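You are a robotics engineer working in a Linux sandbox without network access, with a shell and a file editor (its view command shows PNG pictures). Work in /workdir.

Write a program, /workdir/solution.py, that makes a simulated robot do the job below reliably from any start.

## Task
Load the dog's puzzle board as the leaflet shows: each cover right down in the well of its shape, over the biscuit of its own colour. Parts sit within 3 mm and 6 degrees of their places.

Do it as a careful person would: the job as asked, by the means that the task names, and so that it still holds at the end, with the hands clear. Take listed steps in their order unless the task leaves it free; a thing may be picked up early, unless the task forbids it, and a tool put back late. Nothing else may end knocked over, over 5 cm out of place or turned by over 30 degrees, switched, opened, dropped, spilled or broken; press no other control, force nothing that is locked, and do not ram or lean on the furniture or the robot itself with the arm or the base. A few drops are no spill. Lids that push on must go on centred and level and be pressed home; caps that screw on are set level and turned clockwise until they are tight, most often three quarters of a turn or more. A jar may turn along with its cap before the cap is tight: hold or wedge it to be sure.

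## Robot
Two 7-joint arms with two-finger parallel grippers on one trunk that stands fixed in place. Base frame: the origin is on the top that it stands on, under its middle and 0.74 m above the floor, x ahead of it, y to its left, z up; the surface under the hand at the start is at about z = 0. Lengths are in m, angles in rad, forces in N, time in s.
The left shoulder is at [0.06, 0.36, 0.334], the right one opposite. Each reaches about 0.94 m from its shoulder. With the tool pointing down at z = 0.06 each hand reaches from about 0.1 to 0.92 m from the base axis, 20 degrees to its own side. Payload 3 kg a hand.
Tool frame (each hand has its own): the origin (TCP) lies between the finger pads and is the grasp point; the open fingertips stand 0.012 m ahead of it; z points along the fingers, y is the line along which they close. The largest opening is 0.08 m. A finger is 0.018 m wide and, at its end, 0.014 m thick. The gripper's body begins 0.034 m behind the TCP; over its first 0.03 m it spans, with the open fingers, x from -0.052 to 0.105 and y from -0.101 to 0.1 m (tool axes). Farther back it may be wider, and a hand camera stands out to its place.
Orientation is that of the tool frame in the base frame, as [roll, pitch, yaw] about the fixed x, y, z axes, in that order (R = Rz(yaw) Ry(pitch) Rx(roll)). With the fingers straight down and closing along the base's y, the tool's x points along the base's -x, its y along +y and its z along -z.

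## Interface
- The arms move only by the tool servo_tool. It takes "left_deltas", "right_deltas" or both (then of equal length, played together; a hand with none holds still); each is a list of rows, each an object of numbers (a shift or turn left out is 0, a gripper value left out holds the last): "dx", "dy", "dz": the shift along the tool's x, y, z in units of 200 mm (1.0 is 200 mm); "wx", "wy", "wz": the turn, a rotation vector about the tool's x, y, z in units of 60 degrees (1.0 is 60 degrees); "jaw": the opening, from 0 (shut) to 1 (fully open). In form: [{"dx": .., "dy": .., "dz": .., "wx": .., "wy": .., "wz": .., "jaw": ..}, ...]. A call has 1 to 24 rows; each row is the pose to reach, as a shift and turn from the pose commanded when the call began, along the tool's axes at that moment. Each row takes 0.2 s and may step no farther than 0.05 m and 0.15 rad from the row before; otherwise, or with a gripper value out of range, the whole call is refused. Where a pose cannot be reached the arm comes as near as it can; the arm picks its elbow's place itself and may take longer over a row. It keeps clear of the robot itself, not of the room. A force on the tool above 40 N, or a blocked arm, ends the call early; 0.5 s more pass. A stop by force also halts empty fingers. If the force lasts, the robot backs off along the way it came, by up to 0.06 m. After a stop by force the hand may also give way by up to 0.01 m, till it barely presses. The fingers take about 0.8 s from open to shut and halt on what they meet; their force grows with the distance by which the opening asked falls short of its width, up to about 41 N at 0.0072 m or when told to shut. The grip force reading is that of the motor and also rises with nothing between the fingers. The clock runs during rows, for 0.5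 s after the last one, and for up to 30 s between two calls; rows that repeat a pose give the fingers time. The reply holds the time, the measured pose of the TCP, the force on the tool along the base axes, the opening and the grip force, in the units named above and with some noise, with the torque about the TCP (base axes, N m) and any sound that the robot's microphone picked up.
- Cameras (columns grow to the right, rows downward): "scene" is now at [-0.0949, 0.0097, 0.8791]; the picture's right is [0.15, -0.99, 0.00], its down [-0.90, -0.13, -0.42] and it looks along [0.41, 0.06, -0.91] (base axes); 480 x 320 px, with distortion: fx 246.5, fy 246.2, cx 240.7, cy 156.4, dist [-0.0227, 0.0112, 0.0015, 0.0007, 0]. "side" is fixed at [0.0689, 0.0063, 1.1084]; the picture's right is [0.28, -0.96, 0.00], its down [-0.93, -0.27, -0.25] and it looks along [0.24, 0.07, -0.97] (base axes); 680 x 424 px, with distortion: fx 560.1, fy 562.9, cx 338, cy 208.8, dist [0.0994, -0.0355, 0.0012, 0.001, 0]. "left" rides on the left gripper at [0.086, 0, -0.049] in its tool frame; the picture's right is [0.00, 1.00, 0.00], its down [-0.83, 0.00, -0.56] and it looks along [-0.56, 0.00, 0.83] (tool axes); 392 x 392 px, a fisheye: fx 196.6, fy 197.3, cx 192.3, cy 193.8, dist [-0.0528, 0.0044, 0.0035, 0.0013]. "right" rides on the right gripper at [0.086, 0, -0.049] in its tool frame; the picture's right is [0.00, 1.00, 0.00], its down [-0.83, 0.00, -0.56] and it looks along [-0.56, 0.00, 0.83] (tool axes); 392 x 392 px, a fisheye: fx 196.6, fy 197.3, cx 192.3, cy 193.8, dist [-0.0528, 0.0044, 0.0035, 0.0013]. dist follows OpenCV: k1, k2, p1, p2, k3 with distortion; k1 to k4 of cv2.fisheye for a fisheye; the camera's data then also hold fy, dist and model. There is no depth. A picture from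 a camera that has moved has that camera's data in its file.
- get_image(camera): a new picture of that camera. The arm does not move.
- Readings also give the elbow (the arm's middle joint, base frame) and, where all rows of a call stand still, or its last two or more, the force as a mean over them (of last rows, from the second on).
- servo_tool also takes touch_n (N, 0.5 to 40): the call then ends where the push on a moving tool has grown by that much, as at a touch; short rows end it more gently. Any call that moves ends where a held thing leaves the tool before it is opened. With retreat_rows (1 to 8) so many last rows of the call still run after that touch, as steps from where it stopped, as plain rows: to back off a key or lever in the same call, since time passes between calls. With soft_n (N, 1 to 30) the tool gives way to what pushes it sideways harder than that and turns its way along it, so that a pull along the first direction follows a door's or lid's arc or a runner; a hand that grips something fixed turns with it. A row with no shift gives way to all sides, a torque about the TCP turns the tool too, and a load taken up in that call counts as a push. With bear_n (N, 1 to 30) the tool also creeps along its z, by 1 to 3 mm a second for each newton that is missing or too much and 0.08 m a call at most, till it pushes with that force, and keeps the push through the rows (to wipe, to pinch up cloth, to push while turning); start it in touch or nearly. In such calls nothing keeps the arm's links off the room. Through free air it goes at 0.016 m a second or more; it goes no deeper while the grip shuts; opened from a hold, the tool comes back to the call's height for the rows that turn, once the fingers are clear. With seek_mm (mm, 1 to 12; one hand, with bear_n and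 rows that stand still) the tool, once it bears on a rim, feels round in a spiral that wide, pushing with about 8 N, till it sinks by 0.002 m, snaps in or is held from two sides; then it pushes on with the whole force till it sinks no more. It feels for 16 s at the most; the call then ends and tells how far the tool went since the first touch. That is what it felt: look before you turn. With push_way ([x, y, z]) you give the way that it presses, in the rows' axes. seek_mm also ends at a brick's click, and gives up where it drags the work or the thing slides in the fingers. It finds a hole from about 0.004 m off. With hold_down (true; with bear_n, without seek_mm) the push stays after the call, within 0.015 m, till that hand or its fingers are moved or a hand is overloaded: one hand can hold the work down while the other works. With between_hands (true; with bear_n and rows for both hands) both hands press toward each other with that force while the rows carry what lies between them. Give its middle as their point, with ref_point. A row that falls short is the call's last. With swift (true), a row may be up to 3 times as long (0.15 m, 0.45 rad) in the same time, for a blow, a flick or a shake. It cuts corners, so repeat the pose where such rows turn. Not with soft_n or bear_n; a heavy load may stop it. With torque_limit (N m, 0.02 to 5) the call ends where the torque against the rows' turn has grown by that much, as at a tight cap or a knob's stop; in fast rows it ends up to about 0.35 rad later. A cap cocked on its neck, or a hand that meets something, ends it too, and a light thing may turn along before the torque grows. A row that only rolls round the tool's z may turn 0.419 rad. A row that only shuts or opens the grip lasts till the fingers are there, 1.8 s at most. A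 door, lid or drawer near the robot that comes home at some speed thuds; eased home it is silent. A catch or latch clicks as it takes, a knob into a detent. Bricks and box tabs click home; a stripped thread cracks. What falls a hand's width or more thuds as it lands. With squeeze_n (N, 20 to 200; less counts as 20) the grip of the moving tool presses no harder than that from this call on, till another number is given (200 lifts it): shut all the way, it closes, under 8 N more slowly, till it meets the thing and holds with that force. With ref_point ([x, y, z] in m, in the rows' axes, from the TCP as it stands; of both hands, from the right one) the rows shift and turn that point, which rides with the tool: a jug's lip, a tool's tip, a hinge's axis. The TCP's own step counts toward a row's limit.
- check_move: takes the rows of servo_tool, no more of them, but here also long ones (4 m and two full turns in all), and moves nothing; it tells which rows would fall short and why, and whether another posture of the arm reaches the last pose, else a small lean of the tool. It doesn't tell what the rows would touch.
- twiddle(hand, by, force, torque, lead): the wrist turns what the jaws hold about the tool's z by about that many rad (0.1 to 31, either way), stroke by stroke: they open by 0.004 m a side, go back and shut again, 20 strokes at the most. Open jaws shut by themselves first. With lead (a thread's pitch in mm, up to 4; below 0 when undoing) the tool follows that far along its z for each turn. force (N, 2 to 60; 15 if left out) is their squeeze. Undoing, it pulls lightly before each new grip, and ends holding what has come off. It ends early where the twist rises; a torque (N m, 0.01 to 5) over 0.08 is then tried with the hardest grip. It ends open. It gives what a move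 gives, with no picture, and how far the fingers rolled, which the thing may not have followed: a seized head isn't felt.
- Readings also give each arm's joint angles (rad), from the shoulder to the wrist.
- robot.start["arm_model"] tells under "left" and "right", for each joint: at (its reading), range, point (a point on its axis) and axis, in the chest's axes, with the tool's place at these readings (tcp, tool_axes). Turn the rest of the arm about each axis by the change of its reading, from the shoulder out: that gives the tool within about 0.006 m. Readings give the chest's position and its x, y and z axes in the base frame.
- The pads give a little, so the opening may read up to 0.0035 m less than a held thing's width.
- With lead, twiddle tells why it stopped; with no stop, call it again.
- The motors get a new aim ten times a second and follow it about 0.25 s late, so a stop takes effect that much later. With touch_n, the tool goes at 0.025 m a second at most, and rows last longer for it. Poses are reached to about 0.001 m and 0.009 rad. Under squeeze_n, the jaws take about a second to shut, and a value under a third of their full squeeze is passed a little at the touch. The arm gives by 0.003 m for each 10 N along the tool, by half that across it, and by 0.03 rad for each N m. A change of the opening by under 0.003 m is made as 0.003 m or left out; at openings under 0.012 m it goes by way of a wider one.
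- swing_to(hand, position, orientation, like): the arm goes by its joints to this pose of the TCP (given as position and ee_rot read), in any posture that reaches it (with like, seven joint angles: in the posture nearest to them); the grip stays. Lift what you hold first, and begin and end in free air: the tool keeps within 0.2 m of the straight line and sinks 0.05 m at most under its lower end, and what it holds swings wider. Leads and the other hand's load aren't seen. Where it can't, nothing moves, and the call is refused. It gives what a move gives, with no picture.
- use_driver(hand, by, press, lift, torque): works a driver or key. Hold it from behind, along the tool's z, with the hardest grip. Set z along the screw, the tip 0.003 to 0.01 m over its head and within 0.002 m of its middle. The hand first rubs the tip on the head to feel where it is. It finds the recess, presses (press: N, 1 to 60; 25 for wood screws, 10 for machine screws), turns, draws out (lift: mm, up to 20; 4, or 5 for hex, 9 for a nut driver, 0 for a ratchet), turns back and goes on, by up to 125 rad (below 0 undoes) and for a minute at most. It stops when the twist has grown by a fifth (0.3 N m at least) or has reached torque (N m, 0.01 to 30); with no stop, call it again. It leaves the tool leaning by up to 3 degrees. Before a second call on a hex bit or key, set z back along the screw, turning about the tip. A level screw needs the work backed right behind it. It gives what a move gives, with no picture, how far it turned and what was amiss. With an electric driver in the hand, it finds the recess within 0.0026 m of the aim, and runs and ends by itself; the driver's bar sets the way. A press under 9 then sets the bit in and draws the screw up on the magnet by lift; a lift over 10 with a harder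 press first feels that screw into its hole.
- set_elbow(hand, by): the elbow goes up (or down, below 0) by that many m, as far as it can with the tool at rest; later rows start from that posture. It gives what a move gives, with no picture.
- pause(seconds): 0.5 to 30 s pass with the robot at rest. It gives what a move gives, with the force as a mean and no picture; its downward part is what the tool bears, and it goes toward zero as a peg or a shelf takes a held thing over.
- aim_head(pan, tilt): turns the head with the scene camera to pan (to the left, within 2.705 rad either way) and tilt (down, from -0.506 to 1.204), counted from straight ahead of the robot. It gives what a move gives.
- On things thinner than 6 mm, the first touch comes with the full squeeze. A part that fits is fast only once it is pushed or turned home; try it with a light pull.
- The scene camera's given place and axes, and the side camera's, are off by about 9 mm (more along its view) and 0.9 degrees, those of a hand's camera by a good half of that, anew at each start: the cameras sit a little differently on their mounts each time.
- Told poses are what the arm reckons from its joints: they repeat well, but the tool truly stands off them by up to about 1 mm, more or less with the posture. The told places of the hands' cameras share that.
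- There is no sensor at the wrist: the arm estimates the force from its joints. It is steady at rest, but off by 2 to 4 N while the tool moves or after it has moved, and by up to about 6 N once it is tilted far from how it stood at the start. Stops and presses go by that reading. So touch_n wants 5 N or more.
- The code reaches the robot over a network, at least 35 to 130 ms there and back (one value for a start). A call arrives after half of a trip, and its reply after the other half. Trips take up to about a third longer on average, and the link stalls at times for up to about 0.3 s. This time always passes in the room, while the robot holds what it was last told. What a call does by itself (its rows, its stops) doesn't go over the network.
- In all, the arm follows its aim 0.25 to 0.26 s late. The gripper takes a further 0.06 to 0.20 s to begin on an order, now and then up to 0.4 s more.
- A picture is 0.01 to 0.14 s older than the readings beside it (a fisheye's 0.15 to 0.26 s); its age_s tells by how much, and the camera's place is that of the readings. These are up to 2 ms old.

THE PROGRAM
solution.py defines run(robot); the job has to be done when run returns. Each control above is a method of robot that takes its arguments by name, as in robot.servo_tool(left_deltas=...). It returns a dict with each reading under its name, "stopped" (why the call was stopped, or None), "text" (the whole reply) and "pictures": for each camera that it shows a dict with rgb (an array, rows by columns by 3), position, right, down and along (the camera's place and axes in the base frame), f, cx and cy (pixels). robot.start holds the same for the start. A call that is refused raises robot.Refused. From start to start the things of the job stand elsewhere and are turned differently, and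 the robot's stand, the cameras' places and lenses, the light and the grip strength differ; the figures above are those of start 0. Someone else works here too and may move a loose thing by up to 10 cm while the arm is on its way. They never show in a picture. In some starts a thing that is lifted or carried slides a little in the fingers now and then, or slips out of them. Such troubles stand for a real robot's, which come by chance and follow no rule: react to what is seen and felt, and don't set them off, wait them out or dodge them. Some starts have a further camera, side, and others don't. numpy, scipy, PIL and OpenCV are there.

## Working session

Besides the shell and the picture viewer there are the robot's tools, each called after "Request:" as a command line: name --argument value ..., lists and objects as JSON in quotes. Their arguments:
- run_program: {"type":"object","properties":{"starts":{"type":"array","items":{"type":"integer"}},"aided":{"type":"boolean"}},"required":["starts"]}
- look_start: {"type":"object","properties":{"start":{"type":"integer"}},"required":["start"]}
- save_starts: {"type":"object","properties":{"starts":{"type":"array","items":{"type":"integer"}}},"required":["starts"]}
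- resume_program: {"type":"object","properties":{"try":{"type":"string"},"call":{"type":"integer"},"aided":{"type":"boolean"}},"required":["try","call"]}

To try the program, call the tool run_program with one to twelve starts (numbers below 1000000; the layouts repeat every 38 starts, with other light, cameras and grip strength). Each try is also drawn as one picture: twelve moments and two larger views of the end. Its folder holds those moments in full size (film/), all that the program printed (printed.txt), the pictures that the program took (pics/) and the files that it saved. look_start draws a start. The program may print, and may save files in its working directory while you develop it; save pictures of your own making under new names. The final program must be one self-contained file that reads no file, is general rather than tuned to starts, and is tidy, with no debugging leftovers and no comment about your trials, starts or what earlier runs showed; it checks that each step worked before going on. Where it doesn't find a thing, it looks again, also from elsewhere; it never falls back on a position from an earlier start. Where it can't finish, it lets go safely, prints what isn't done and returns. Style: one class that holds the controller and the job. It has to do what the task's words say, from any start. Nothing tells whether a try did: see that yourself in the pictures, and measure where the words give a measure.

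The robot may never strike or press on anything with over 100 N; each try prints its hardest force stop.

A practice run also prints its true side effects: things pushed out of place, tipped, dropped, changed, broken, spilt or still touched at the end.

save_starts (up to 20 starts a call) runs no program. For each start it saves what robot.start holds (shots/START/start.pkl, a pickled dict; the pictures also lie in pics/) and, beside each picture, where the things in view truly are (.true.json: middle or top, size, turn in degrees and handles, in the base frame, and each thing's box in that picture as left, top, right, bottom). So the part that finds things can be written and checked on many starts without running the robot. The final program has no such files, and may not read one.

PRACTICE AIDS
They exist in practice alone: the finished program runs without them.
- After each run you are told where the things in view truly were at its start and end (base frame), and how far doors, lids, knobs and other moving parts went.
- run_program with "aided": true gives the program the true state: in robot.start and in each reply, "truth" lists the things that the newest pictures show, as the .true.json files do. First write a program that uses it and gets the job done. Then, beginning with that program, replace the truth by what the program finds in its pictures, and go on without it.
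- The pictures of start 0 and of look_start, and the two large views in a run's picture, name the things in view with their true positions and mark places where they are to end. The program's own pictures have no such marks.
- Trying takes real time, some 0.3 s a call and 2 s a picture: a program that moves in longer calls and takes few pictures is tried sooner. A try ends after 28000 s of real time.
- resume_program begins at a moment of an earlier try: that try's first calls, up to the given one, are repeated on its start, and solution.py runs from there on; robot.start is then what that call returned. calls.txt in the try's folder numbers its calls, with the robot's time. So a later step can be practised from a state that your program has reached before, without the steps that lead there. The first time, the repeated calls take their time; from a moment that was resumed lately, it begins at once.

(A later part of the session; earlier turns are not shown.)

Request:
run_program --starts '[132,133,134,135,136,137,145,148,160,162]'

```text
start 132: the program ran to its end; ended at 397 s after 324 calls; force stops 0; side effects: none; picture: runs/033_start132/film.png
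truly, at the start (base frame, m): puzzle board middle [0.372, -0.005, 0.013], turned -88.0 degrees; bone biscuit middle [0.27, -0.219, 0.008], turned -55.0 degrees; round cover middle [0.313, 0.228, 0.028], turned 90.0 degrees; bone biscuit middle [0.128, 0.145, 0.008], turned -113.0 degrees; square cover middle [0.503, -0.22, 0.028], turned -81.0 degrees; bone biscuit middle [0.35, -0.295, 0.008], turned -116.0 degrees; six-sided cover middle [0.393, 0.298, 0.028], turned 75.0 degrees; bone biscuit middle [0.185, -0.199, 0.008], turned -146.0 degrees; three-sided cover middle [0.348, -0.395, 0.028], turned -97.0 degrees; bone biscuit middle [0.387, 0.227, 0.008], turned -155.0 degrees; five-sided cover middle [0.289, 0.443, 0.028], turned 91.0 degrees; leaflet middle [0.621, 0.045, 0.133], turned -88.0 degrees; dog toys carton middle [0.615, 0.45, 0.045], turned -93.0 degrees; dog leads carton middle [0.62, -0.44, 0.045], turned -88.0 degrees
truly, at the end (base frame, m): puzzle board middle [0.372, -0.005, 0.013], turned -88.0 degrees; bone biscuit middle [0.418, 0.098, 0.016], turned -88.0 degrees; round cover middle [0.418, 0.098, 0.044], turned 69.0 degrees; bone biscuit middle [0.422, -0.004, 0.016], turned -88.0 degrees; square cover middle [0.422, -0.004, 0.044], turned -178.0 degrees; bone biscuit middle [0.425, -0.106, 0.016], turned -89.0 degrees; six-sided cover middle [0.425, -0.106, 0.044], turned -29.0 degrees; bone biscuit middle [0.308, 0.052, 0.016], turned 91.0 degrees; three-sided cover middle [0.32, 0.053, 0.044], turned -88.0 degrees; bone biscuit middle [0.322, -0.068, 0.016], turned 92.0 degrees; five-sided cover middle [0.323, -0.065, 0.044], turned -16.0 degrees
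Trouble: the yellow biscuit slipped out of the fingers
The board is loaded.

start 133: the program ran to its end; ended at 500 s after 411 calls; force stops 0; side effects: none; picture: runs/033_start133/film.png
truly, at the start (base frame, m): puzzle board middle [0.36, 0.043, 0.013], turned -177.0 degrees; bone biscuit middle [0.138, -0.115, 0.008], turned 19.0 degrees; round cover middle [0.438, 0.293, 0.028], turned -92.0 degrees; bone biscuit middle [0.314, 0.207, 0.008], turned 3.0 degrees; square cover middle [0.465, -0.25, 0.028], turned 102.0 degrees; bone biscuit middle [0.222, -0.287, 0.008], turned -6.0 degrees; six-sided cover middle [0.407, 0.213, 0.028], turned -80.0 degrees; bone biscuit middle [0.388, -0.131, 0.008], turned -147.0 degrees; three-sided cover middle [0.411, -0.461, 0.028], turned 149.0 degrees; bone biscuit middle [0.461, 0.427, 0.008], turned 30.0 degrees; five-sided cover middle [0.258, 0.423, 0.028], turned 37.0 degrees; dog toys carton middle [0.615, 0.45, 0.045], turned -93.0 degrees; dog leads carton middle [0.62, -0.44, 0.045], turned -88.0 degrees; leaflet middle [0.67, -0.005, 0.133], turned -89.0 degrees
truly, at the end (base frame, m): puzzle board middle [0.36, 0.043, 0.013], turned -177.0 degrees; bone biscuit middle [0.465, -0.001, 0.016], turned -177.0 degrees; round cover middle [0.465, 0.0, 0.044], turned -153.0 degrees; bone biscuit middle [0.364, -0.006, 0.016], turned 3.0 degrees; square cover middle [0.363, -0.007, 0.044], turned 3.0 degrees; bone biscuit middle [0.261, -0.013, 0.016], turned 3.0 degrees; six-sided cover middle [0.261, -0.013, 0.044], turned -117.0 degrees; bone biscuit middle [0.416, 0.108, 0.016], turned -177.0 degrees; three-sided cover middle [0.417, 0.096, 0.044], turned -177.0 degrees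; bone biscuit middle [0.297, 0.091, 0.016], turned 2.0 degrees; five-sided cover middle [0.294, 0.09, 0.044], turned 112.0 degrees
Trouble: the green biscuit slipped out of the fingers
Trouble: the yellow cover slipped out of the fingers
Trouble: the yellow cover slipped out of the fingers
Trouble: the yellow cover slipped out of the fingers
The board is loaded.

start 134: the program ran to its end; ended at 421 s after 337 calls; force stops 0; side effects: none; picture: runs/033_start134/film.png
truly, at the start (base frame, m): puzzle board middle [0.343, 0.003, 0.013], turned -90.0 degrees; bone biscuit middle [0.197, -0.326, 0.008], turned -3.0 degrees; round cover middle [0.431, 0.238, 0.028], turned -4.0 degrees; bone biscuit middle [0.301, 0.261, 0.008], turned 46.0 degrees; square cover middle [0.473, -0.209, 0.028], turned -94.0 degrees; bone biscuit middle [0.324, -0.395, 0.008], turned -119.0 degrees; six-sided cover middle [0.449, 0.337, 0.028], turned 110.0 degrees; bone biscuit middle [0.229, -0.199, 0.008], turned -116.0 degrees; three-sided cover middle [0.425, -0.45, 0.028], turned 172.0 degrees; bone biscuit middle [0.367, 0.365, 0.008], turned -93.0 degrees; five-sided cover middle [0.296, 0.467, 0.028], turned -5.0 degrees; dog toys carton middle [0.615, 0.45, 0.045], turned -93.0 degrees; leaflet middle [0.65, -0.003, 0.133], turned -93.0 degrees; dog leads carton middle [0.62, -0.44, 0.045], turned -88.0 degrees
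truly, at the end (base frame, m): puzzle board middle [0.343, 0.003, 0.013], turned -90.0 degrees; bone biscuit middle [0.392, 0.106, 0.016], turned 90.0 degrees; round cover middle [0.392, 0.106, 0.044], turned -95.0 degrees; bone biscuit middle [0.393, 0.003, 0.016], turned 90.0 degrees; square cover middle [0.392, 0.004, 0.044], turned 180.0 degrees; bone biscuit middle [0.393, -0.098, 0.016], turned -90.0 degrees; six-sided cover middle [0.393, -0.099, 0.044], turned 30.0 degrees; bone biscuit middle [0.28, 0.063, 0.016], turned -90.0 degrees; three-sided cover middle [0.293, 0.063, 0.044], turned -90.0 degrees; bone biscuit middle [0.291, -0.058, 0.016], turned -90.0 degrees; five-sided cover middle [0.294, -0.058, 0.044], turned -90.0 degrees
The board is loaded.

start 135: the program ran to its end; ended at 391 s after 316 calls; force stops 0; side effects: none; picture: runs/033_start135/film.png
truly, at the start (base frame, m): puzzle board middle [0.435, 0.05, 0.013], turned -90.0 degrees; bone biscuit middle [0.343, -0.168, 0.008], turned -46.0 degrees; round cover middle [0.503, 0.26, 0.028], turned -10.0 degrees; bone biscuit middle [0.362, 0.259, 0.008], turned -39.0 degrees; square cover middle [0.437, -0.176, 0.028], turned -29.0 degrees; bone biscuit middle [0.252, -0.221, 0.008], turned 173.0 degrees; six-sided cover middle [0.493, 0.347, 0.028], turned -67.0 degrees; bone biscuit middle [0.437, -0.248, 0.008], turned 33.0 degrees; three-sided cover middle [0.427, -0.397, 0.028], turned 46.0 degrees; bone biscuit middle [0.402, 0.334, 0.008], turned 152.0 degrees; five-sided cover middle [0.355, 0.438, 0.028], turned -36.0 degrees; leaflet middle [0.706, 0.036, 0.133], turned -91.0 degrees; dog leads carton middle [0.67, -0.39, 0.045], turned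 -88.0 degrees; dog toys carton middle [0.665, 0.5, 0.045], turned -93.0 degrees
truly, at the end (base frame, m): puzzle board middle [0.434, 0.05, 0.013], turned -90.0 degrees; round cover middle [0.484, 0.152, 0.044], turned -99.0 degrees; bone biscuit middle [0.484, 0.05, 0.016], turned -90.0 degrees; square cover middle [0.485, 0.05, 0.044], turned -90.0 degrees; six-sided cover middle [0.485, -0.053, 0.044], turned 150.0 degrees; bone biscuit middle [0.372, 0.11, 0.016], turned 90.0 degrees; three-sided cover middle [0.366, 0.12, 0.044], turned 30.0 degrees; bone biscuit middle [0.382, -0.011, 0.016], turned 91.0 degrees; five-sided cover middle [0.384, -0.014, 0.044], turned -162.0 degrees
The board is loaded.

start 136: the program ran to its end; ended at 433 s after 369 calls; force stops 0; side effects: none; picture: runs/033_start136/film.png
truly, at the start (base frame, m): puzzle board middle [0.417, -0.096, 0.013], turned -101.0 degrees; bone biscuit middle [0.248, -0.316, 0.008], turned 52.0 degrees; round cover middle [0.455, 0.155, 0.028], turned -93.0 degrees; bone biscuit middle [0.223, 0.069, 0.008], turned -159.0 degrees; square cover middle [0.502, -0.368, 0.028], turned -178.0 degrees; bone biscuit middle [0.372, -0.325, 0.008], turned -81.0 degrees; six-sided cover middle [0.428, 0.24, 0.028], turned -17.0 degrees; bone biscuit middle [0.305, -0.342, 0.008], turned -58.0 degrees; three-sided cover middle [0.466, -0.467, 0.028], turned 61.0 degrees; bone biscuit middle [0.362, 0.205, 0.008], turned 94.0 degrees; five-sided cover middle [0.428, 0.34, 0.028], turned 3.0 degrees; dog toys carton middle [0.665, 0.35, 0.045], turned -93.0 degrees; leaflet middle [0.696, -0.118, 0.133], turned -86.0 degrees
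truly, at the end (base frame, m): puzzle board middle [0.417, -0.096, 0.013], turned -101.0 degrees; bone biscuit middle [0.485, -0.004, 0.016], turned 79.0 degrees; round cover middle [0.486, -0.004, 0.044], turned 172.0 degrees; bone biscuit middle [0.466, -0.105, 0.016], turned -101.0 degrees; square cover middle [0.466, -0.105, 0.044], turned 169.0 degrees; bone biscuit middle [0.447, -0.205, 0.016], turned -101.0 degrees; six-sided cover middle [0.446, -0.206, 0.044], turned -161.0 degrees; bone biscuit middle [0.367, -0.024, 0.016], turned -101.0 degrees; three-sided cover middle [0.36, -0.034, 0.044], turned 139.0 degrees; bone biscuit middle [0.353, -0.146, 0.016], turned 79.0 degrees; five-sided cover middle [0.354, -0.149, 0.044], turned -173.0 degrees
The board is loaded.

start 137: the program ran to its end; ended at 458 s after 358 calls; force stops 0; side effects: none; picture: runs/033_start137/film.png
truly, at the start (base frame, m): puzzle board middle [0.385, -0.05, 0.013], turned -90.0 degrees; bone biscuit middle [0.347, -0.317, 0.008], turned 143.0 degrees; round cover middle [0.457, 0.174, 0.028], turned 103.0 degrees; bone biscuit middle [0.298, 0.174, 0.008], turned -173.0 degrees; square cover middle [0.436, -0.285, 0.028], turned 159.0 degrees; bone biscuit middle [0.147, -0.21, 0.008], turned 28.0 degrees; six-sided cover middle [0.418, 0.312, 0.028], turned -42.0 degrees; bone biscuit middle [0.168, -0.15, 0.008], turned 153.0 degrees; three-sided cover middle [0.285, -0.412, 0.028], turned 173.0 degrees; bone biscuit middle [0.353, 0.213, 0.008], turned 118.0 degrees; five-sided cover middle [0.303, 0.337, 0.028], turned 119.0 degrees; dog toys carton middle [0.615, 0.4, 0.045], turned -93.0 degrees; leaflet middle [0.641, -0.086,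 0.133], turned -86.0 degrees; dog leads carton middle [0.62, -0.49, 0.045], turned -88.0 degrees
truly, at the end (base frame, m): puzzle board middle [0.384, -0.05, 0.013], turned -90.0 degrees; bone biscuit middle [0.433, 0.053, 0.016], turned -90.0 degrees; round cover middle [0.433, 0.053, 0.044], turned 19.0 degrees; bone biscuit middle [0.434, -0.05, 0.016], turned -90.0 degrees; square cover middle [0.434, -0.049, 0.044], turned 90.0 degrees; bone biscuit middle [0.434, -0.151, 0.016], turned 90.0 degrees; six-sided cover middle [0.435, -0.152, 0.044], turned -90.0 degrees; bone biscuit middle [0.321, 0.01, 0.016], turned -89.0 degrees; three-sided cover middle [0.315, -0.001, 0.044], turned 150.0 degrees; bone biscuit middle [0.332, -0.111, 0.016], turned 89.0 degrees; five-sided cover middle [0.33, -0.111, 0.044], turned 126.0 degrees
Trouble: the red biscuit slipped out of the fingers
The board is loaded.

start 145: the program ran to its end; ended at 435 s after 361 calls; force stops 0; side effects: none; picture: runs/033_start145/film.png
truly, at the start (base frame, m): puzzle board middle [0.358, -0.137, 0.013], turned -164.0 degrees; bone biscuit middle [0.187, -0.332, 0.008], turned 67.0 degrees; round cover middle [0.338, 0.091, 0.028], turned -30.0 degrees; bone biscuit middle [0.106, -0.068, 0.008], turned 0.0 degrees; square cover middle [0.387, -0.361, 0.028], turned -66.0 degrees; bone biscuit middle [0.304, -0.618, 0.008], turned -80.0 degrees; six-sided cover middle [0.441, 0.142, 0.028], turned -70.0 degrees; bone biscuit middle [0.263, -0.398, 0.008], turned 41.0 degrees; three-sided cover middle [0.395, -0.563, 0.028], turned 162.0 degrees; bone biscuit middle [0.34, 0.187, 0.008], turned -37.0 degrees; five-sided cover middle [0.423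, 0.346, 0.028], turned -79.0 degrees; leaflet middle [0.669, -0.15, 0.133], turned -90.0 degrees; dog leads carton middle [0.62, -0.59, 0.045], turned -88.0 degrees; dog toys carton middle [0.615, 0.3, 0.045], turned -93.0 degrees
truly, at the end (base frame, m): puzzle board middle [0.358, -0.137, 0.013], turned -164.0 degrees; bone biscuit middle [0.47, -0.157, 0.016], turned 16.0 degrees; round cover middle [0.47, -0.156, 0.044], turned -77.0 degrees; bone biscuit middle [0.372, -0.185, 0.016], turned -164.0 degrees; square cover middle [0.372, -0.186, 0.044], turned -74.0 degrees; bone biscuit middle [0.274, -0.213, 0.016], turned -164.0 degrees; six-sided cover middle [0.273, -0.213, 0.044], turned 136.0 degrees; bone biscuit middle [0.398, -0.062, 0.016], turned -165.0 degrees; three-sided cover middle [0.402, -0.073, 0.044], turned -164.0 degrees; bone biscuit middle [0.287, -0.104, 0.016], turned -164.0 degrees; five-sided cover middle [0.286, -0.108, 0.044], turned -164.0 degrees
The board is loaded.

start 148: the program ran to its end; ended at 575 s after 449 calls; force stops 0; side effects: none; picture: runs/033_start148/film.png
truly, at the start (base frame, m): puzzle board middle [0.312, -0.022, 0.013], turned -159.0 degrees; bone biscuit middle [0.198, -0.356, 0.008], turned -118.0 degrees; round cover middle [0.347, 0.222, 0.028], turned 86.0 degrees; bone biscuit middle [0.234, 0.246, 0.008], turned -120.0 degrees; square cover middle [0.401, -0.25, 0.028], turned -80.0 degrees; bone biscuit middle [0.222, -0.422, 0.008], turned -129.0 degrees; six-sided cover middle [0.342, 0.322, 0.028], turned 51.0 degrees; bone biscuit middle [0.299, -0.261, 0.008], turned -136.0 degrees; three-sided cover middle [0.371, -0.35, 0.028], turned -109.0 degrees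; bone biscuit middle [0.118, 0.256, 0.008], turned -49.0 degrees; five-sided cover middle [0.243, 0.319, 0.028], turned -13.0 degrees; leaflet middle [0.619, 0.0, 0.133], turned -90.0 degrees; dog toys carton middle [0.565, 0.45, 0.045], turned -93.0 degrees; dog leads carton middle [0.57, -0.44, 0.045], turned -88.0 degrees
truly, at the end (base frame, m): puzzle board middle [0.312, -0.021, 0.013], turned -158.0 degrees; bone biscuit middle [0.424, -0.031, 0.016], turned -158.0 degrees; round cover middle [0.425, -0.03, 0.044], turned 52.0 degrees; bone biscuit middle [0.331, -0.068, 0.016], turned -159.0 degrees; square cover middle [0.33, -0.068, 0.044], turned -68.0 degrees; bone biscuit middle [0.235, -0.106, 0.016], turned 21.0 degrees; six-sided cover middle [0.235, -0.105, 0.044], turned 21.0 degrees; bone biscuit middle [0.343, 0.058, 0.016], turned 22.0 degrees; three-sided cover middle [0.349, 0.047, 0.044], turned -158.0 degrees; bone biscuit middle [0.237, 0.005, 0.016], turned 21.0 degrees; five-sided cover middle [0.241, 0.006, 0.044], turned -87.0 degrees
Trouble: it found no way there; nothing moved
The board is loaded.

start 160: the program ran to its end; ended at 545 s after 424 calls; force stops 0; side effects: none; picture: runs/033_start160/film.png
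truly, at the start (base frame, m): puzzle board middle [0.236, -0.045, 0.013], turned -2.0 degrees; bone biscuit middle [0.03, -0.189, 0.008], turned -121.0 degrees; round cover middle [0.268, 0.124, 0.028], turned 100.0 degrees; bone biscuit middle [0.179, 0.122, 0.008], turned -135.0 degrees; square cover middle [0.243, -0.287, 0.028], turned -133.0 degrees; bone biscuit middle [0.197, -0.356, 0.008], turned 173.0 degrees; six-sided cover middle [0.287, 0.236, 0.028], turned -72.0 degrees; bone biscuit middle [0.242, -0.209, 0.008], turned 68.0 degrees; three-sided cover middle [0.267, -0.447, 0.028], turned -171.0 degrees; bone biscuit middle [0.084, 0.217, 0.008], turned -167.0 degrees; five-sided cover middle [0.243, 0.407, 0.028], turned 27.0 degrees; leaflet middle [0.519, 0.008, 0.133], turned -89.0 degrees; dog leads carton middle [0.47, -0.44, 0.045], turned -88.0 degrees; dog toys carton middle [0.465, 0.45, 0.045], turned -93.0 degrees
truly, at the end (base frame, m): puzzle board middle [0.236, -0.045, 0.013], turned -2.0 degrees; bone biscuit middle [0.137, 0.01, 0.016], turned 177.0 degrees; round cover middle [0.136, 0.01, 0.044], turned 101.0 degrees; bone biscuit middle [0.237, 0.004, 0.016], turned 176.0 degrees; square cover middle [0.238, 0.005, 0.044], turned -3.0 degrees; bone biscuit middle [0.339, 0.001, 0.016], turned -2.0 degrees; six-sided cover middle [0.341, 0.001, 0.044], turned -122.0 degrees; bone biscuit middle [0.173, -0.105, 0.016], turned 177.0 degrees; three-sided cover middle [0.185, -0.111, 0.044], turned -122.0 degrees; bone biscuit middle [0.293, -0.099, 0.016], turned 178.0 degrees; five-sided cover middle [0.292, -0.098, 0.044], turned 70.0 degrees
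The board is loaded.

start 162: the program ran to its end; ended at 531 s after 422 calls; force stops 0; side effects: none; picture: runs/033_start162/film.png
truly, at the start (base frame, m): puzzle board middle [0.244, -0.149, 0.013], turned -177.0 degrees; bone biscuit middle [0.304, -0.362, 0.008], turned -84.0 degrees; round cover middle [0.399, 0.098, 0.028], turned -159.0 degrees; bone biscuit middle [0.124, 0.099, 0.008], turned -74.0 degrees; square cover middle [0.387, -0.391, 0.028], turned -10.0 degrees; bone biscuit middle [0.214, -0.603, 0.008], turned 100.0 degrees; six-sided cover middle [0.291, 0.166, 0.028], turned 142.0 degrees; bone biscuit middle [0.198, -0.333, 0.008], turned -120.0 degrees; three-sided cover middle [0.306, -0.511, 0.028], turned -120.0 degrees; bone biscuit middle [0.211, 0.197, 0.008], turned 25.0 degrees; five-sided cover middle [0.374, 0.326, 0.028], turned -63.0 degrees; leaflet middle [0.56, -0.149, 0.133], turned -93.0 degrees; dog toys carton middle [0.565, 0.3, 0.045], turned -93.0 degrees; dog leads carton middle [0.57, -0.59, 0.045], turned -88.0 degrees
truly, at the end (base frame, m): puzzle board middle [0.244, -0.149, 0.013], turned -177.0 degrees; bone biscuit middle [0.349, -0.194, 0.016], turned 3.0 degrees; round cover middle [0.349, -0.193, 0.044], turned 147.0 degrees; bone biscuit middle [0.247, -0.199, 0.016], turned 3.0 degrees; square cover middle [0.248, -0.2, 0.044], turned -87.0 degrees; bone biscuit middle [0.143, -0.204, 0.016], turned -177.0 degrees; six-sided cover middle [0.145, -0.205, 0.044], turned -177.0 degrees; bone biscuit middle [0.301, -0.084, 0.016], turned -178.0 degrees; three-sided cover middle [0.311, -0.077, 0.044], turned -57.0 degrees; bone biscuit middle [0.182, -0.101, 0.016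], turned 4.0 degrees; five-sided cover middle [0.177, -0.102, 0.044], turned 111.0 degrees
Trouble: it found no way there; nothing moved
The board is loaded.
```

```bash
cd /workdir && ls runs/033_start135 && cmp solution.py dev/final_033.py && echo same && cat > dev/judge.py <<'E'
"""Reads pasted 'start N: ...' / 'truly, at the end' text from stdin and measures each part against its well."""
import re,sys,numpy as np
W={'six':(0.102,0.05,6,0),'square':(0,0.05,4,0),'round':(-0.102,0.05,0,0),'five':(0.06,-0.052,5,0.0032),'three':(-0.06,-0.062,3,0.0125)}
wrap=lambda a,p:(a+p/2)%p-p/2
for line in sys.stdin:
    if not line.strip(): continue
    tag=line.split()[0]
    T=[(n.strip(),np.array([float(x),float(y),float(z)]),float(a)) for n,x,y,z,a in re.findall(r'([a-z\- ]+?) (?:middle )?\[?(-?[\d.]+),? (-?[\d.]+),? (-?[\d.]+)\]?,? (?:turned )?(-?[\d.]+)',line)]
    (_,b,ba),P=T[0],T[1:]
    def loc(p,a):
        c,s=np.cos(np.radians(a)),np.sin(np.radians(a)); d=p[:2]-b[:2]; return np.array([c*d[0]+s*d[1],-s*d[0]+c*d[1]])
    rows=[]
    for i,(n,p,a) in enumerate(P):
        if n.startswith('b'):
            k=next(k for k in W if P[i+1][0].startswith(k)); da=wrap(a-ba,180); dz=p[2]-0.016
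        else:
            k=next(k for k in W if n.startswith(k)); da=wrap(a-ba,360/W[k][2]) if W[k][2] else 0; dz=p[2]-0.044
            p=p-W[k][3]*np.array([-np.sin(np.radians(a)),np.cos(np.radians(a)),0])
        rows.append((1000*np.linalg.norm(loc(p,ba)-W[k][:2]),abs(da),1000*abs(dz),k+(' b' if n.startswith('b') else ' c')))
    w=max(rows); print(tag,len(rows),'parts; worst xy %.1f mm (%s), turn %.0f deg, z %.0f mm'%(w[0],w[3],max(r[1] for r in rows),max(r[2] for r in rows)))
E
python dev/judge.py <<'E'
132 board 0.372 -0.005 0.013 -88; b 0.418 0.098 0.016 -88; round 0.418 0.098 0.044 69; b 0.422 -0.004 0.016 -88; square 0.422 -0.004 0.044 -178; b 0.425 -0.106 0.016 -89; six 0.425 -0.106 0.044 -29; b 0.308 0.052 0.016 91; three 0.32 0.053 0.044 -88; b 0.322 -0.068 0.016 92; five 0.323 -0.065 0.044 -16
133 board 0.36 0.043 0.013 -177; b 0.465 -0.001 0.016 -177; round 0.465 0.0 0.044 -153; b 0.364 -0.006 0.016 3; square 0.363 -0.007 0.044 3; b 0.261 -0.013 0.016 3; six 0.261 -0.013 0.044 -117; b 0.416 0.108 0.016 -177; three 0.417 0.096 0.044 -177; b 0.297 0.091 0.016 2; five 0.294 0.09 0.044 112
134 board 0.343 0.003 0.013 -90; b 0.392 0.106 0.016 90; round 0.392 0.106 0.044 -95; b 0.393 0.003 0.016 90; square 0.392 0.004 0.044 180; b 0.393 -0.098 0.016 -90; six 0.393 -0.099 0.044 30; b 0.28 0.063 0.016 -90; three 0.293 0.063 0.044 -90; b 0.291 -0.058 0.016 -90; five 0.294 -0.058 0.044 -90
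135 board 0.434 0.05 0.013 -90; round 0.484 0.152 0.044 -99; b 0.484 0.05 0.016 -90; square 0.485 0.05 0.044 -90; six 0.485 -0.053 0.044 150; b 0.372 0.11 0.016 90; three 0.366 0.12 0.044 30; b 0.382 -0.011 0.016 91; five 0.384 -0.014 0.044 -162
136 board 0.417 -0.096 0.013 -101; b 0.485 -0.004 0.016 79; round 0.486 -0.004 0.044 172; b 0.466 -0.105 0.016 -101; square 0.466 -0.105 0.044 169; b 0.447 -0.205 0.016 -101; six 0.446 -0.206 0.044 -161; b 0.367 -0.024 0.016 -101; three 0.36 -0.034 0.044 139; b 0.353 -0.146 0.016 79; five 0.354 -0.149 0.044 -173
137 board 0.384 -0.05 0.013 -90; b 0.433 0.053 0.016 -90; round 0.433 0.053 0.044 19; b 0.434 -0.05 0.016 -90; square 0.434 -0.049 0.044 90; b 0.434 -0.151 0.016 90; six 0.435 -0.152 0.044 -90; b 0.321 0.01 0.016 -89; three 0.315 -0.001 0.044 150; b 0.332 -0.111 0.016 89; five 0.33 -0.111 0.044 126
145 board 0.358 -0.137 0.013 -164; b 0.47 -0.157 0.016 16; round 0.47 -0.156 0.044 -77; b 0.372 -0.185 0.016 -164; square 0.372 -0.186 0.044 -74; b 0.274 -0.213 0.016 -164; six 0.273 -0.213 0.044 136; b 0.398 -0.062 0.016 -165; three 0.402 -0.073 0.044 -164; b 0.287 -0.104 0.016 -164; five 0.286 -0.108 0.044 -164
148 board 0.312 -0.021 0.013 -158; b 0.424 -0.031 0.016 -158; round 0.425 -0.03 0.044 52; b 0.331 -0.068 0.016 -159; square 0.33 -0.068 0.044 -68; b 0.235 -0.106 0.016 21; six 0.235 -0.105 0.044 21; b 0.343 0.058 0.016 22; three 0.349 0.047 0.044 -158; b 0.237 0.005 0.016 21; five 0.241 0.006 0.044 -87
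160 board 0.236 -0.045 0.013 -2; b 0.137 0.01 0.016 177; round 0.136 0.01 0.044 101; b 0.237 0.004 0.016 176; square 0.238 0.005 0.044 -3; b 0.339 0.001 0.016 -2; six 0.341 0.001 0.044 -122; b 0.173 -0.105 0.016 177; three 0.185 -0.111 0.044 -122; b 0.293 -0.099 0.016 178; five 0.292 -0.098 0.044 70
162 board 0.244 -0.149 0.013 -177; b 0.349 -0.194 0.016 3; round 0.349 -0.193 0.044 147; b 0.247 -0.199 0.016 3; square 0.248 -0.2 0.044 -87; b 0.143 -0.204 0.016 -177; six 0.145 -0.205 0.044 -177; b 0.301 -0.084 0.016 -178; three 0.311 -0.077 0.044 -57; b 0.182 -0.101 0.016 4; five 0.177 -0.102 0.044 111
E
```

```text
calls.txt
film
film.png
pics
printed.txt
solution.py
same
132 10 parts; worst xy 1.3 mm (five c), turn 1 deg, z 0 mm
133 10 parts; worst xy 1.7 mm (round c), turn 1 deg, z 0 mm
134 10 parts; worst xy 1.4 mm (square c), turn 0 deg, z 0 mm
135 8 parts; worst xy 1.4 mm (six c), turn 1 deg, z 0 mm
136 10 parts; worst xy 1.8 mm (five b), turn 0 deg, z 0 mm
137 10 parts; worst xy 1.4 mm (round c), turn 1 deg, z 0 mm
145 10 parts; worst xy 1.6 mm (five c), turn 1 deg, z 0 mm
148 10 parts; worst xy 2.3 mm (round b), turn 1 deg, z 0 mm
160 10 parts; worst xy 1.9 mm (round b), turn 2 deg, z 0 mm
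162 10 parts; worst xy 1.8 mm (six b), turn 1 deg, z 0 mm
```

View /workdir/runs/033_start135/film.png

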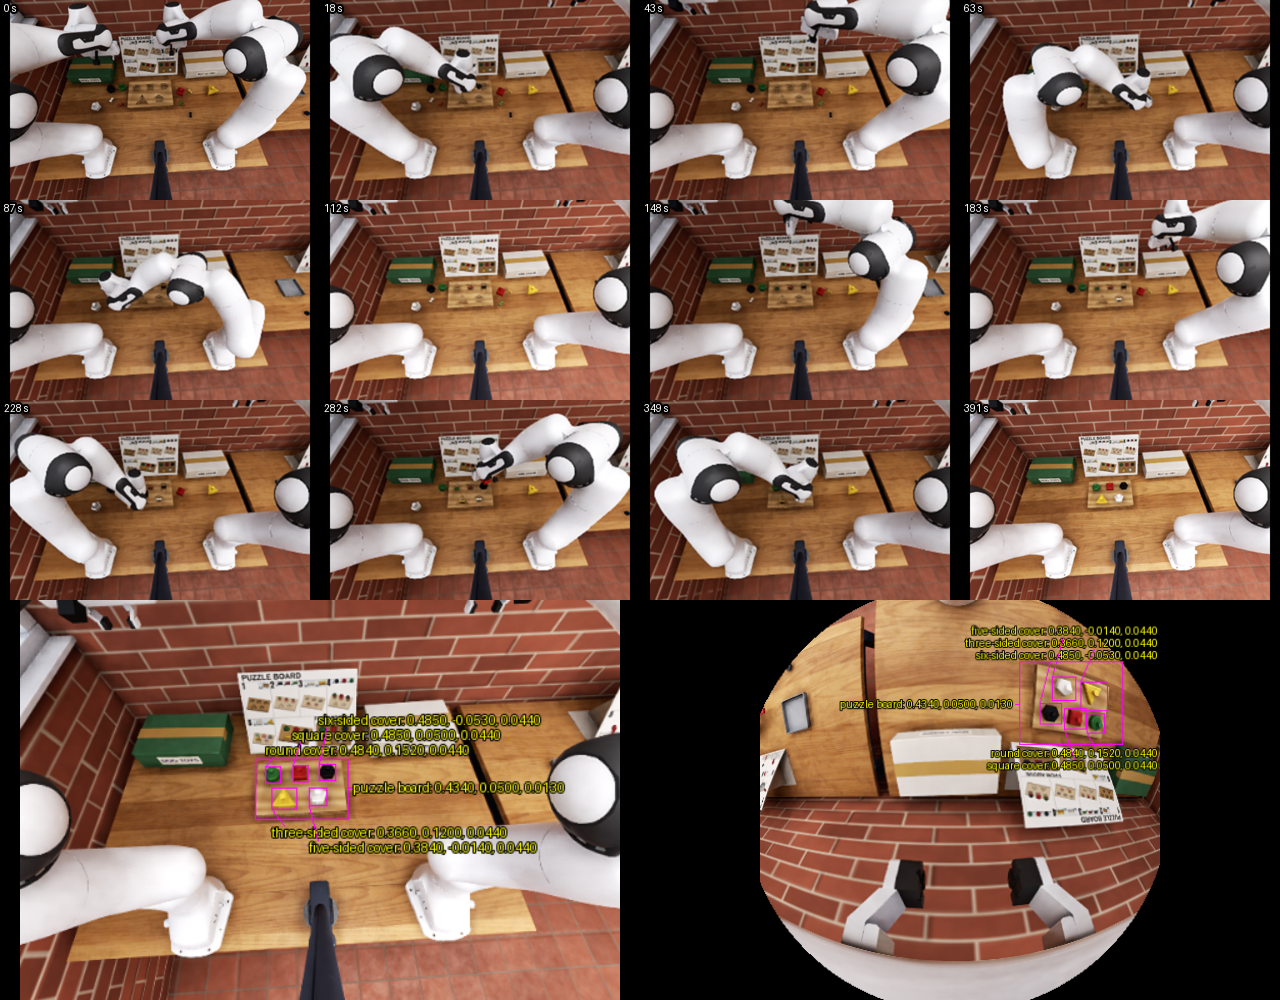

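```bash
cd /workdir && ls runs/033_start135/pics | grep png | tr '\n' ' '; echo; for s in 148 162; do echo == $s; grep -n -i -E "refus|no way" runs/033_start$s/calls.txt | cut -c1-260; done; head -5 runs/033_start148/calls.txt | cut -c1-200
```

```text
000_left.png 000_right.png 000_scene.png 000_side.png 007_scene.png 012_left.png 016_left.png 019_left.png 025_right.png 029_right.png 033_right.png 042_left.png 047_left.png 062_left.png 070_left.png 078_right.png 093_right.png 100_right.png 109_left.png 124_left.png 131_left.png 139_right.png 154_right.png 161_right.png 166_right.png 174_left.png 189_left.png 193_left.png 207_left.png 214_left.png 218_left.png 235_left.png 241_left.png 249_right.png 263_right.png 269_right.png 277_left.png 286_left.png 293_left.png 297_left.png 314_left.png 321_left.png 327_right.png 347_right.png 353_right.png 358_scene.png 
== 148
== 162
1 1.1 s servo_tool
2 2.9 s swing_to
3 3.9 s servo_tool
4 5.7 s swing_to
5 6.9 s pause
```

```bash
cd /workdir && python - <<'E'
import cv2,numpy as np
names=['070_left','100_right','131_left','161_right','189_left','207_left','214_left','235_left']
ims=[]
for n in names:
    im=cv2.imread(f'runs/033_start135/pics/{n}.png'); cv2.putText(im,n,(5,18),0,0.6,(0,255,255),2); ims.append(im)
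cv2.imwrite('v/chk135.png',np.vstack([np.hstack(ims[:4]),np.hstack(ims[4:])]))
E
```

```text
(no output)
```

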